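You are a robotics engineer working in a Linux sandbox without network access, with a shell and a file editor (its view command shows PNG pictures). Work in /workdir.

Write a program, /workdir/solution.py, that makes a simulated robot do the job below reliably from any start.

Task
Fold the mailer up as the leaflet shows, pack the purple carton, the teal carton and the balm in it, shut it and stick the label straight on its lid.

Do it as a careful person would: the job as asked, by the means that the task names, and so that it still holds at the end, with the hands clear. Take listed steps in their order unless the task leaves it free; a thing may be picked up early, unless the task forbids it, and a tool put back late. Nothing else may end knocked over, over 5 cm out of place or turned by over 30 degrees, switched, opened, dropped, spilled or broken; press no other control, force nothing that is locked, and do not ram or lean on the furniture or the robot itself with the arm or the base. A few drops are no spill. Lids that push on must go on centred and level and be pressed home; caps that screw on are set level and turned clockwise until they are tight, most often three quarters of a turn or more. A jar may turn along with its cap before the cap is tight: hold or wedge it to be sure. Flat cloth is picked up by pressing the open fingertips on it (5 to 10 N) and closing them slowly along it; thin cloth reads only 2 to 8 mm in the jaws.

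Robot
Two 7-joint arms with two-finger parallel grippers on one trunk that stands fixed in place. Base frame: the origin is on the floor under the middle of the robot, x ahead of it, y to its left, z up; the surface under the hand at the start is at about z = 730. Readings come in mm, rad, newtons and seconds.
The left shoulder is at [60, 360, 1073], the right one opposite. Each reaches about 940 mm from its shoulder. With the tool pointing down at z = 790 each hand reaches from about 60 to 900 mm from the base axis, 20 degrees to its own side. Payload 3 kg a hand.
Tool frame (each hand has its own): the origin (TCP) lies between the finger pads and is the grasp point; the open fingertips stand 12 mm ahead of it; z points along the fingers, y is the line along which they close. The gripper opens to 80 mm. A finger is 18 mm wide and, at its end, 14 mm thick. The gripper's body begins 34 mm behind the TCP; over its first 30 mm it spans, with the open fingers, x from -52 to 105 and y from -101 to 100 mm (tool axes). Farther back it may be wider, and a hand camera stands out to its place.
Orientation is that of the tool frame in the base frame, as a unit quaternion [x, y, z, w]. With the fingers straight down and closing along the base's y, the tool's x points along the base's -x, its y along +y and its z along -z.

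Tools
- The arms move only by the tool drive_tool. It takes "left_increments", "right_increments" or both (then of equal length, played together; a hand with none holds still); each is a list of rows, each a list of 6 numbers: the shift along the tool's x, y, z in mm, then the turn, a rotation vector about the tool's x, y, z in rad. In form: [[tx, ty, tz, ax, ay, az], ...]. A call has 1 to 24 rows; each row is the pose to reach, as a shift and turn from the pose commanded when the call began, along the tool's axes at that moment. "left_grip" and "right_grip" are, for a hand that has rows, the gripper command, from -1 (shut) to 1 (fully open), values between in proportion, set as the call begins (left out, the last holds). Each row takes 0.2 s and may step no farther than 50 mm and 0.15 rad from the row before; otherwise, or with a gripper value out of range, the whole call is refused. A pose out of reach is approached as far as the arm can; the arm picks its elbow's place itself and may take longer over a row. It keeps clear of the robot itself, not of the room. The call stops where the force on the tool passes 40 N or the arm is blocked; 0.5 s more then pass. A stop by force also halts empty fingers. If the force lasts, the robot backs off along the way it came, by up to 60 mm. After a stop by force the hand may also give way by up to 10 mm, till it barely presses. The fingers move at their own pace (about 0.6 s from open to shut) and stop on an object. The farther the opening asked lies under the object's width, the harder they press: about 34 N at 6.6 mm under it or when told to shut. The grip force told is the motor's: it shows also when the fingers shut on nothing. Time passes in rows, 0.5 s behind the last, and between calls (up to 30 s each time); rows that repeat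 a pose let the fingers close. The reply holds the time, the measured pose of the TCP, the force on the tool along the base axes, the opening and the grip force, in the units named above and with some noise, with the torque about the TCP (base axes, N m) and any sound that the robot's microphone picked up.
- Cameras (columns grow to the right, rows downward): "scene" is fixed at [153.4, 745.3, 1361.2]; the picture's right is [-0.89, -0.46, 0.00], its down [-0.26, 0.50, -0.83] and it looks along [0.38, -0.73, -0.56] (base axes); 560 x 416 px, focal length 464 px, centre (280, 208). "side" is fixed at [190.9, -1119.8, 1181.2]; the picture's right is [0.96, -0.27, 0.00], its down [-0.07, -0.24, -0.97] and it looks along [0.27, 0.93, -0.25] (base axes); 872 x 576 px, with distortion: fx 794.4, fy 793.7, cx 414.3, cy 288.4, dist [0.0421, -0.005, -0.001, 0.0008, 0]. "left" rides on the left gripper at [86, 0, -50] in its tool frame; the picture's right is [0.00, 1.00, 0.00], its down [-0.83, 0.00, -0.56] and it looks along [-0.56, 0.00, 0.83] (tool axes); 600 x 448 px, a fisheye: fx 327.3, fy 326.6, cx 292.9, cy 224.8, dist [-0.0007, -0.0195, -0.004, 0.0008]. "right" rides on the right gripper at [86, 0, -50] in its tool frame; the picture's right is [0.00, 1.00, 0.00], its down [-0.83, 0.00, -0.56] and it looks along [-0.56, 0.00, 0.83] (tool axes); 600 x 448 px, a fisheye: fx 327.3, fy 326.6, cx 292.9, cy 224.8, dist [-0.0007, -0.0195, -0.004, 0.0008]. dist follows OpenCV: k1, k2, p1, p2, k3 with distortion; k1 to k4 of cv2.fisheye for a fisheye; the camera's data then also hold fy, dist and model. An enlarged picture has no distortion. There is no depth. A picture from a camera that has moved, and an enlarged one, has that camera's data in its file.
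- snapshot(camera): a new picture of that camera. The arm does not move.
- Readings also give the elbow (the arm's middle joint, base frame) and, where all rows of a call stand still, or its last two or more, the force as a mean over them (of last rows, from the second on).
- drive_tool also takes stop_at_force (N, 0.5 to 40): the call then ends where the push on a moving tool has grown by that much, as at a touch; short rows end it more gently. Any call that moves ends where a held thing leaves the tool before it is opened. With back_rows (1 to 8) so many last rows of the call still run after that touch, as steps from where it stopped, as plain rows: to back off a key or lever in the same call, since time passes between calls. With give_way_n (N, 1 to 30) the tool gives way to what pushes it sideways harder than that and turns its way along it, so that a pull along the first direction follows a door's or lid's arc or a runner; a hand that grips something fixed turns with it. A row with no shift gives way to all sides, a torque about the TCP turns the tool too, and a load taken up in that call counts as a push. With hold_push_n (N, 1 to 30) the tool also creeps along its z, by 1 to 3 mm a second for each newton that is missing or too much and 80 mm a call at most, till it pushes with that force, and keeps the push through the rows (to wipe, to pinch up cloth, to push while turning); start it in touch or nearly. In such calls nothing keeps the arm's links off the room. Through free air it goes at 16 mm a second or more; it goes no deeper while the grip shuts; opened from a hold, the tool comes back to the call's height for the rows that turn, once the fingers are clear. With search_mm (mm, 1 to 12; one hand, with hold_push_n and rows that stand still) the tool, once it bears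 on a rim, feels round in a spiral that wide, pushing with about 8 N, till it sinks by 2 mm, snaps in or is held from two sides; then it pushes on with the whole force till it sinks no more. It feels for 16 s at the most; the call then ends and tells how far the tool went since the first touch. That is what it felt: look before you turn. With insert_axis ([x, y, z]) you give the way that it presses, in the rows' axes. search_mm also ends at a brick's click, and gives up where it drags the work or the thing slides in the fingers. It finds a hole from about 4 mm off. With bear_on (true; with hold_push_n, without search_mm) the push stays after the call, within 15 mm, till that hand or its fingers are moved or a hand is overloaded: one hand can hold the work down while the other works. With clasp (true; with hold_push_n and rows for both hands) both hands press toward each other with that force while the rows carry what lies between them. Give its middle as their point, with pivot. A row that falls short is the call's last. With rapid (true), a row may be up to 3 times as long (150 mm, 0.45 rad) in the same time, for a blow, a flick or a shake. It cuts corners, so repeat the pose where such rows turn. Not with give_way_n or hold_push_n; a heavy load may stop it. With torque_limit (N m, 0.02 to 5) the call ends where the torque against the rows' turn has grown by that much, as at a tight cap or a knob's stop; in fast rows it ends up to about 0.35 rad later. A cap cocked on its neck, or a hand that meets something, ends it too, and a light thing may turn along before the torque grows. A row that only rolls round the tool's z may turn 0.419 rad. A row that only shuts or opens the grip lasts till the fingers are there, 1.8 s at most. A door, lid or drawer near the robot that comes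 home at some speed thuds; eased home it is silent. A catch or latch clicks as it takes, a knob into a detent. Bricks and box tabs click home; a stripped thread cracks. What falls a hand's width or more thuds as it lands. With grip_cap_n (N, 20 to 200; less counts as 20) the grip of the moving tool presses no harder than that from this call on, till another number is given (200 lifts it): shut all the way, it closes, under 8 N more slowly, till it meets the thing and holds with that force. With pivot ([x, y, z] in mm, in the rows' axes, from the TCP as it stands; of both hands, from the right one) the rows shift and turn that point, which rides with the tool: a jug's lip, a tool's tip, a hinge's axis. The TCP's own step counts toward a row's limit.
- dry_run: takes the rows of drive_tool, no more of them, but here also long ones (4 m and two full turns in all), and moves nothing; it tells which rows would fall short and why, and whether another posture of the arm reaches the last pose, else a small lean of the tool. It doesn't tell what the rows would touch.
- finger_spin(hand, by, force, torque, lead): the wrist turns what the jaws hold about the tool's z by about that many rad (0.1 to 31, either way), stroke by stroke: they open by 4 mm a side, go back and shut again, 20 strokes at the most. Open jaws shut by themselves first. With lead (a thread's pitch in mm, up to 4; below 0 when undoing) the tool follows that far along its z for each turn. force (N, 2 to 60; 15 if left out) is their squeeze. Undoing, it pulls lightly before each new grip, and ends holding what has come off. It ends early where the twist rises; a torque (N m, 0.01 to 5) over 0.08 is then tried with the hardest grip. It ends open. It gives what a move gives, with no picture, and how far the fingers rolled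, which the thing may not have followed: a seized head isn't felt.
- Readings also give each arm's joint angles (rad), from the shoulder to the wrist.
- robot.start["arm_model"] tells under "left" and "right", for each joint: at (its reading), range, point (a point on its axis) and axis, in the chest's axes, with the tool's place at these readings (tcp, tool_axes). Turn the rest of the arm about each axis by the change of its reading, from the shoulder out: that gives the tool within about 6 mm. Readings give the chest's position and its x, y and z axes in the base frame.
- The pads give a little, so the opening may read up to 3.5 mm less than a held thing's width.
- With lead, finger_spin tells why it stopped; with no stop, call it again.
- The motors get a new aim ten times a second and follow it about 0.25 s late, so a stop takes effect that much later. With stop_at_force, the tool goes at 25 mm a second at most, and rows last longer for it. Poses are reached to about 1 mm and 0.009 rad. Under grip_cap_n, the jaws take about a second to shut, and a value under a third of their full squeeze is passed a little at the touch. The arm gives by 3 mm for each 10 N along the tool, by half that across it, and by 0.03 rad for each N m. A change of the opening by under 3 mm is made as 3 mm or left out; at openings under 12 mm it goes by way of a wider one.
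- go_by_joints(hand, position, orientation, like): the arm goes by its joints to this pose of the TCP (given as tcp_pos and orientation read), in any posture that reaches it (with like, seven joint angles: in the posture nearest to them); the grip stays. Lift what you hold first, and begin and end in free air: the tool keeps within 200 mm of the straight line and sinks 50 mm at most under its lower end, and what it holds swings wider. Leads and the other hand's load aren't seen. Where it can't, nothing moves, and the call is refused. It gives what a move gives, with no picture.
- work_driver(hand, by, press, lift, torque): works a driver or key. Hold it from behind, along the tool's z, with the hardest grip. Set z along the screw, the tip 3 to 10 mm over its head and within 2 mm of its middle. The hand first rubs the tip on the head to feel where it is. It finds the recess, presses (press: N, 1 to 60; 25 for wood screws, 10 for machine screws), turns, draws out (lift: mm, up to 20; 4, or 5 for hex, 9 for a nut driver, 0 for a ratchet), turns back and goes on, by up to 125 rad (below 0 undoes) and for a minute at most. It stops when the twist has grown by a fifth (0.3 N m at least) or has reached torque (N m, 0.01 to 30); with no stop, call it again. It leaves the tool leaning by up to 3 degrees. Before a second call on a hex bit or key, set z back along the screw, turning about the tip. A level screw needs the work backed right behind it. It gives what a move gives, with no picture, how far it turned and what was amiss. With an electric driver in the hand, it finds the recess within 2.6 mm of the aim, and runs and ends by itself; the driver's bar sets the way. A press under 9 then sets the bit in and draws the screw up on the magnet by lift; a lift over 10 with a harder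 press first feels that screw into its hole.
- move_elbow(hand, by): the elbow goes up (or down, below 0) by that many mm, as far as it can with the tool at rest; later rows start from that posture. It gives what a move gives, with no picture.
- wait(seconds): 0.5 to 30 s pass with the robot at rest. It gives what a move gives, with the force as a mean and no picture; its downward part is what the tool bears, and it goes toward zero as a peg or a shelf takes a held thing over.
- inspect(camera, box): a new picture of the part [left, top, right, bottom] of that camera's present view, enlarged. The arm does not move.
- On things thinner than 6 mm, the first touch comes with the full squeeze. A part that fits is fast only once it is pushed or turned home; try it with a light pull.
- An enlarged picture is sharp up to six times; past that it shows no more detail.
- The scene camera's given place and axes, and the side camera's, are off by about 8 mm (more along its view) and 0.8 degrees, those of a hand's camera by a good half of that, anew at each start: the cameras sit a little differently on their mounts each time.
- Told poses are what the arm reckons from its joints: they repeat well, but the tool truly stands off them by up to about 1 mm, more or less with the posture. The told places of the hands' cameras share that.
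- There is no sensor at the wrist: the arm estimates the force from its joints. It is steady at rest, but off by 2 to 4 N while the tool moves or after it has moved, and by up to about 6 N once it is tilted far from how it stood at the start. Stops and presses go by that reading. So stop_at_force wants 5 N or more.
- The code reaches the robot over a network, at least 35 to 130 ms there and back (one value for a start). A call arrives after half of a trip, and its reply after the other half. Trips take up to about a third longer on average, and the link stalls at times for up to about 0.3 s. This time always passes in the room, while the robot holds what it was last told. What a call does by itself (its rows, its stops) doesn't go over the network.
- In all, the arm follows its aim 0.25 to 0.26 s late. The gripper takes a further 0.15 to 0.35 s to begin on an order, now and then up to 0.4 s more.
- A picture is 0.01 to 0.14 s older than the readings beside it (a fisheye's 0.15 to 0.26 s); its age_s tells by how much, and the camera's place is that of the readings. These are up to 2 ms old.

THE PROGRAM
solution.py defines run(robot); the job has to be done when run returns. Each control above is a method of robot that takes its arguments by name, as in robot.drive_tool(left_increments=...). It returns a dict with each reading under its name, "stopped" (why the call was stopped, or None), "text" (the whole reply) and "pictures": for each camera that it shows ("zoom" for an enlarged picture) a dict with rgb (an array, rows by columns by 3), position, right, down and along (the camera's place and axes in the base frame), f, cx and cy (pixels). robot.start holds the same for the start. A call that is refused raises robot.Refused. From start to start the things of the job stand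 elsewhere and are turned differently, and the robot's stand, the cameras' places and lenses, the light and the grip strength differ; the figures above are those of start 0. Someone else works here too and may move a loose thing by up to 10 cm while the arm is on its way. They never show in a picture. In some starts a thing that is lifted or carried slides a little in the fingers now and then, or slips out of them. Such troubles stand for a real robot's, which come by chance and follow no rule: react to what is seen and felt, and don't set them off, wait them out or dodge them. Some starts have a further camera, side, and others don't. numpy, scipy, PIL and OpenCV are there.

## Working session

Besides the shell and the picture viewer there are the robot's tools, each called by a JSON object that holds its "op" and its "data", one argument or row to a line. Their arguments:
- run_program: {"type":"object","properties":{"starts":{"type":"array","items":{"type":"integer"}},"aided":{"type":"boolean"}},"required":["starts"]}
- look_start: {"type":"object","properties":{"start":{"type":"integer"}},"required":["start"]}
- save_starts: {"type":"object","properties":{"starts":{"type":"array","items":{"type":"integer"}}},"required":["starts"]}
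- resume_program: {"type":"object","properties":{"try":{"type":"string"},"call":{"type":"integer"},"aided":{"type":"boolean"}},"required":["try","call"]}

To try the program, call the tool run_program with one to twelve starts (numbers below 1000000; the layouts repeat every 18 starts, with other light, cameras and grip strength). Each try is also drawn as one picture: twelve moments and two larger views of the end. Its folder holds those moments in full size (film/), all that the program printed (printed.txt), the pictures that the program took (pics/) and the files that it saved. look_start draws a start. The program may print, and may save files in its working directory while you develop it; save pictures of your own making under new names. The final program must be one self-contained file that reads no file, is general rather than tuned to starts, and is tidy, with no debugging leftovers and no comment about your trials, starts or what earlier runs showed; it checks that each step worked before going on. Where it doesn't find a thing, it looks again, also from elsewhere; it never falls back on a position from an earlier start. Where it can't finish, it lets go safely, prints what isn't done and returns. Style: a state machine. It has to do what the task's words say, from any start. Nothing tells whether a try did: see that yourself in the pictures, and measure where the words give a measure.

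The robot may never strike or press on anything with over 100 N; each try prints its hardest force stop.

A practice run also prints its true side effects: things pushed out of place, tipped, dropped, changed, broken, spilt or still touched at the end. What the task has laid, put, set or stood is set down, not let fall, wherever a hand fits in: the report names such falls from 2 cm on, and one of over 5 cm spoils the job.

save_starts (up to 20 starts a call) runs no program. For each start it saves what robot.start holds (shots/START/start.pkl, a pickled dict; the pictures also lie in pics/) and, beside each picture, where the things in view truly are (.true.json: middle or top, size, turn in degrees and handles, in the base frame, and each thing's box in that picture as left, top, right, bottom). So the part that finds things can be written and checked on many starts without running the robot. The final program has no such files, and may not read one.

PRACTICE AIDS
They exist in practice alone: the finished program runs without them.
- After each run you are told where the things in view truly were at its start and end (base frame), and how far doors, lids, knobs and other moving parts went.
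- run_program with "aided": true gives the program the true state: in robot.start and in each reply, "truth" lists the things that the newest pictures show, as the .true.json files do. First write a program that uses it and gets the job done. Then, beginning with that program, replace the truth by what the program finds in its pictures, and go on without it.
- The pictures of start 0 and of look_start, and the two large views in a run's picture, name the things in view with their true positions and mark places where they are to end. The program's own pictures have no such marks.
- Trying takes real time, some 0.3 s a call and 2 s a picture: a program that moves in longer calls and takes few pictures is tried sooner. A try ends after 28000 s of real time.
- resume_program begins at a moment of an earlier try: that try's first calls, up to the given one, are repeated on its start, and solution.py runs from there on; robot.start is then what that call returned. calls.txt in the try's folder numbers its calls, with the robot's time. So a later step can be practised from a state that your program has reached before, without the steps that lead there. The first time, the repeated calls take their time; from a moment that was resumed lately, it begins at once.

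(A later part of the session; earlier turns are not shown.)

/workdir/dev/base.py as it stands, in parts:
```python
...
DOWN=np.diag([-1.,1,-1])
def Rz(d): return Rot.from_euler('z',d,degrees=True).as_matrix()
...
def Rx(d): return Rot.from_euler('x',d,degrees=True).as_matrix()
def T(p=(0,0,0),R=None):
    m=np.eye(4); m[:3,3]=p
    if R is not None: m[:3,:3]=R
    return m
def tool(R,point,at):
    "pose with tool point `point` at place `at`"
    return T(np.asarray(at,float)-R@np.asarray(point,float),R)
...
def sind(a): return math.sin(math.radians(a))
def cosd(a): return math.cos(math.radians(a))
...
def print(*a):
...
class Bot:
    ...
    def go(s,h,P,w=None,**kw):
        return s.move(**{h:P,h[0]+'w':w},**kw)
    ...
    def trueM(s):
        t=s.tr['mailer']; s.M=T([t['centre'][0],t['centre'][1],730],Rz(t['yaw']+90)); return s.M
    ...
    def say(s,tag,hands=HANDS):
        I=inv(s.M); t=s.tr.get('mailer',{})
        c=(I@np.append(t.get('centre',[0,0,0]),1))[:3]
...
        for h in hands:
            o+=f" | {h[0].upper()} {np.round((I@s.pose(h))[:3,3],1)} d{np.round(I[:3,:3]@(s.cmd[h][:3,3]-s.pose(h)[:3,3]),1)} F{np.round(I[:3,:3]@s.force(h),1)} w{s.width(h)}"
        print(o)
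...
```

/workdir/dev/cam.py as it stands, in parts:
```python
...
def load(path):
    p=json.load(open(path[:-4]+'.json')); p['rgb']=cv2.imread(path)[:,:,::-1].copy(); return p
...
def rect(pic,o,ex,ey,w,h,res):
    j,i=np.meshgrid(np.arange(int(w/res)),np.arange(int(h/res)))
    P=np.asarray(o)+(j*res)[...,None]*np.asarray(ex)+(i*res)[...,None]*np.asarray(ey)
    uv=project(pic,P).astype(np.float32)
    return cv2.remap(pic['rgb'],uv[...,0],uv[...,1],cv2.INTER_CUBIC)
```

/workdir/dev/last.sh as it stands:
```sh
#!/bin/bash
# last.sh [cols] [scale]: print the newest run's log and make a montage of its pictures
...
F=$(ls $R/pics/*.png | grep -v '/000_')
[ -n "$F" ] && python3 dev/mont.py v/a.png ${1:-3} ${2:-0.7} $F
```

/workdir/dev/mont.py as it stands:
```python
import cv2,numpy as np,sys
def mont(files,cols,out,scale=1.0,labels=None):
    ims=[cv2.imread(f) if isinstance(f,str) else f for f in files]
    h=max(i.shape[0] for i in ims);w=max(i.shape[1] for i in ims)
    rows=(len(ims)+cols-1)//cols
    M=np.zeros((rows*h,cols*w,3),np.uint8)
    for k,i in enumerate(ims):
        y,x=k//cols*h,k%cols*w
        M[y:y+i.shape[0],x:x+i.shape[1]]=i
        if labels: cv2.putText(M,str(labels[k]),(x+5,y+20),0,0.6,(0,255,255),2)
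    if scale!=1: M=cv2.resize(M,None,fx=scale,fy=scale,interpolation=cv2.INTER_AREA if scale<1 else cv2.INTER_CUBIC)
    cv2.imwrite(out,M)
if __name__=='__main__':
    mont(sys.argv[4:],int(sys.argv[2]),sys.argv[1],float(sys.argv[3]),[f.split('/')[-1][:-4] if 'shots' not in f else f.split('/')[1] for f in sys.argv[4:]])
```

```bash
cd /workdir; tail -2 runs/013_start0/calls.txt
cat dev/base.py > solution.py; cat >> solution.py <<'E'
def run(robot):
    b=Bot(robot); M=b.trueM()
    h='left'
    R=Rx(-10)@Rz(-90)@DOWN
    def P(a,r=48,off=0):
        return M@tool(R,[-9,0,12],[-86,95+r*cosd(a)+(1.5+off)*sind(a),1.5+r*sind(a)-(1.5+off)*cosd(a)])
    def Q(a,r=48,off=0):
        return M@tool(R,[9,0,12],[-86,95+r*cosd(a)-(1.5+off)*sind(a),1.5+r*sind(a)+(1.5+off)*cosd(a)])
    for A in (170,176,180):
        b.go(h,[P(a) for a in np.arange(60,A,10)]+[P(A)]); b.say('push%.1f'%A,[h])
        b.go(h,[P(a) for a in np.arange(A,60,-10)]); b.say('release',[h])
    b.go(h,[T([0,0,30])@b.cmd[h],T([0,0,30])@Q(115),Q(115)])
    for A in (85,80,75,65,50,30,10,2):
        b.go(h,[Q(a) for a in np.arange(105,A,-10)]+[Q(A)]); b.say('back%.1f'%A,[h])
        b.go(h,[Q(a) for a in np.arange(A,110,10)]); b.say('release',[h])
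E
```

```text
84 241.1 s snapshot
85 241.2 s inspect
```

{"op": "resume_program", "data": {
  "try": "013_start0",
  "call": 83,
  "aided": true
}}

```text
start 0: the program ran to its end; ended at 291 s after 23 calls; force stops 1, the hardest at 46 N; side effects: swap box is still touched; swap box front is still touched; picture: runs/014_start0/film.png
truly, at the start (base frame, mm): mailer middle [529.0, 147.0, 731.0], turned -106.0 degrees; purple carton middle [774.0, -134.0, 749.0], turned -12.0 degrees; mailer inside top [533.0, 146.0, 733.0], turned -106.0 degrees; teal carton middle [760.0, -189.0, 749.0], turned -15.0 degrees; balm middle [746.0, -244.0, 747.0], turned -18.0 degrees; label middle [410.0, -187.0, 805.0], turned -76.0 degrees; label feeder middle [447.0, -178.0, 767.0], turned -76.0 degrees; swatch stick middle [624.0, -368.0, 748.0], turned 89.0 degrees; swatch stick middle [658.0, -368.0, 748.0], turned 90.0 degrees; mailer front wall middle [440.0, 173.0, 731.0], turned to 0.0 degrees (shut 90.0, open 0.0); swatch stick middle [691.0, -368.0, 748.0], turned 91.0 degrees; mailer back wall middle [618.0, 121.0, 731.0], turned to -0.0 degrees (shut 90.0, open 0.0); mailer left outer wall middle [565.0, 272.0, 731.0], turned to 0.0 degrees (shut 90.0, open 0.0); mailer right outer wall middle [492.0, 23.0, 731.0], turned to 0.0 degrees (shut 90.0, open 0.0); mailer left front ear middle [475.0, 291.0, 731.0], turned to -0.0 degrees (shut 90.0, open 0.0); mailer right front ear middle [406.0, 56.0, 731.0], turned to -0.0 degrees (shut 90.0, open 0.0)
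truly, at the end (base frame, mm): mailer middle [530.0, 150.0, 732.0], turned -107.0 degrees; purple carton middle [774.0, -134.0, 749.0], turned -12.0 degrees; mailer inside top [534.0, 149.0, 733.0], turned -107.0 degrees; teal carton middle [760.0, -189.0, 749.0], turned -15.0 degrees; balm middle [746.0, -244.0, 747.0], turned -18.0 degrees; label middle [410.0, -187.0, 805.0], turned -76.0 degrees; mailer left front ear middle [478.0, 290.0, 746.0], turned to 31.7 degrees (shut 90.0, open 0.0); mailer right front ear middle [407.0, 60.0, 732.0], turned to 0.0 degrees (shut 90.0, open 0.0); mailer front wall middle [442.0, 177.0, 732.0], turned to -0.0 degrees (shut 90.0, open 0.0); mailer right outer wall middle [492.0, 26.0, 732.0], turned to 0.0 degrees (shut 90.0, open 0.0); mailer right wall top middle [482.0, -8.0, 732.0], turned to -0.0 degrees (shut 90.0, open 0.0); mailer left outer wall middle [569.0, 274.0, 732.0], turned to -0.0 degrees (shut 90.0, open 0.0); mailer left wall top middle [579.0, 307.0, 732.0], turned to 0.0 degrees (shut 90.0, open 0.0); mailer right inner wall middle [472.0, -40.0, 732.0], turned to -0.0 degrees (shut 90.0, open 0.0); mailer right back ear middle [582.0, 6.0, 732.0], turned to 0.0 degrees (shut 90.0, open 0.0); mailer left inner wall middle [589.0, 340.0, 732.0], turned to 0.0 degrees (shut 90.0, open 0.0)
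truly, parts that move: mailer front wall turns from 90 (shut) to 0 (open) degrees: 0 at the start, 0 to 0 on the way, -0 at the end; mailer back wall turns from 90 (shut) to 0 (open) degrees: -0 at the start, -0 to -0 on the way, -0 at the end; mailer left outer wall turns from 90 (shut) to 0 (open) degrees: 0 at the start, 0 to 0 on the way, -0 at the end; mailer right outer wall turns from 90 (shut) to 0 (open) degrees: 0 at the start, 0 to 0 on the way, 0 at the end; mailer left front ear turns from 90 (shut) to 0 (open) degrees: -0 at the start, -0 to 172 on the way, 31.7 at the end; mailer right front ear turns from 90 (shut) to 0 (open) degrees: -0 at the start, -0 to -0 on the way, 0 at the end; mailer right wall top turns from 90 (shut) to 0 (open) degrees: -0 at the start, -0 to -0 on the way, -0 at the end; mailer left wall top turns from 90 (shut) to 0 (open) degrees: -0 at the start, -0 to -0 on the way, 0 at the end
```

```bash
cd /workdir; dev/last.sh 3 0.6 | sed 's/| M.*| L/| L/'
```

```text
runs/014_start0
[244] push170.0: LFE=169.7 | L [-86.2 59.6 21.8] d[0.2 -0.6 -0.2] F[-0.3 1.2 -0.2] w0.0
[247] release: LFE=90.9 | L [-85.4 124.5 56.1] d[-0.6 -0.7 0.2] F[-1.1 -0.0 0.3] w0.0
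[250] push176.0: LFE=172.0 | L [-86.0 58.8 20.4] d[0.0 -0.6 -3.8] F[-3.4 0.7 9.9] w0.0
[253] release: LFE=95.3 | L [-85.6 127.6 54.3] d[-0.4 -0.7 0.7] F[-0.4 1.2 -0.2] w0.0
  TEXT stops so far: 1, the hardest at 46 N
  TEXT stopped in row 13 (left hand): the force on the tool passed its limit at 46 N (the readings are from after the stop); the commanded pose is now the measured one
[256] push180.0: LFE=170.7 | L [-86.5 58.9 21.1] d[0.0 0.0 0.0] F[-1.7 1.6 1.9] w0.0
  TEXT stops so far: 1, the hardest at 46 N
[259] release: LFE=98.3 | L [-85.7 124.4 55.1] d[-0.3 -0.6 1.2] F[-1.9 1.8 1.1] w0.0
  TEXT stops so far: 1, the hardest at 46 N
  TEXT stops so far: 1, the hardest at 46 N
[262] back85.0: LFE=84.4 | L [-85.5 91.1 62.4] d[-0.5 -0.1 0.4] F[-1.9 1.2 0.3] w0.0
  TEXT stops so far: 1, the hardest at 46 N
[263] release: LFE=84.0 | L [-85.5 74.6 60.3] d[-0.5 -0.3 0.6] F[-0.2 1.4 1.1] w0.0
  TEXT stops so far: 1, the hardest at 46 N
[264] back80.0: LFE=79.8 | L [-85.0 95.6 61.8] d[-1.0 -0.5 0.6] F[-0.9 1.5 0.6] w0.0
  TEXT stops so far: 1, the hardest at 46 N
[266] release: LFE=79.8 | L [-85.5 78.5 61.5] d[-0.5 -0.1 0.4] F[-1.4 1.6 0.2] w0.0
  TEXT stops so far: 1, the hardest at 46 N
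[267] back75.0: LFE=75.7 | L [-85.4 99.2 61.2] d[-0.6 -0.0 0.4] F[-0.0 0.1 -0.1] w0.0
  TEXT stops so far: 1, the hardest at 46 N
[268] release: LFE=78.3 | L [-85.3 74.5 60.2] d[-0.7 -0.1 0.7] F[-0.9 0.5 0.5] w0.0
  TEXT stops so far: 1, the hardest at 46 N
[270] back65.0: LFE=64.9 | L [-85.0 107.7 57.7] d[-1.0 -0.5 1.3] F[-1.7 0.9 0.8] w0.0
  TEXT stops so far: 1, the hardest at 46 N
[271] release: LFE=78.3 | L [-85.5 74.9 60.5] d[-0.5 -0.6 0.4] F[-1.8 0.5 0.3] w0.0
  TEXT stops so far: 1, the hardest at 46 N
[273] back50.0: LFE=50.6 | L [-84.8 118.2 51.9] d[-1.2 -0.3 0.7] F[-1.4 1.4 1.1] w0.0
  TEXT stops so far: 1, the hardest at 46 N
[275] release: LFE=77.7 | L [-85.4 79.1 61.3] d[-0.6 -0.7 0.6] F[-0.7 1.5 0.2] w0.0
  TEXT stops so far: 1, the hardest at 46 N
[277] back30.0: LFE=30.9 | L [-85.4 129.0 39.5] d[-0.6 0.1 0.7] F[0.2 -0.9 1.9] w0.0
  TEXT stops so far: 1, the hardest at 46 N
[280] release: LFE=62.5 | L [-85.2 79.1 61.1] d[-0.8 -0.7 0.8] F[-1.6 0.7 1.5] w0.0
  TEXT stops so far: 1, the hardest at 46 N
[282] back10.0: LFE=9.7 | L [-85.4 135.2 24.2] d[-0.6 0.0 0.5] F[-1.3 1.0 1.4] w0.0
  TEXT stops so far: 1, the hardest at 46 N
[285] release: LFE=40.8 | L [-85.3 78.8 61.2] d[-0.7 -0.4 0.7] F[-1.5 0.2 2.1] w0.0
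  TEXT stops so far: 1, the hardest at 46 N
[288] back2.0: LFE=0.5 | L [-85.4 136.2 17.1] d[-0.6 -0.1 1.0] F[-1.2 1.7 0.6] w0.0
  TEXT stops so far: 1, the hardest at 46 N
[291] release: LFE=31.7 | L [-85.3 77.0 61.5] d[-0.7 -0.2 0.0] F[-1.2 0.9 0.6] w0.0ls: cannot access 'runs/014_start0/pics/*.png': No such file or directory
```

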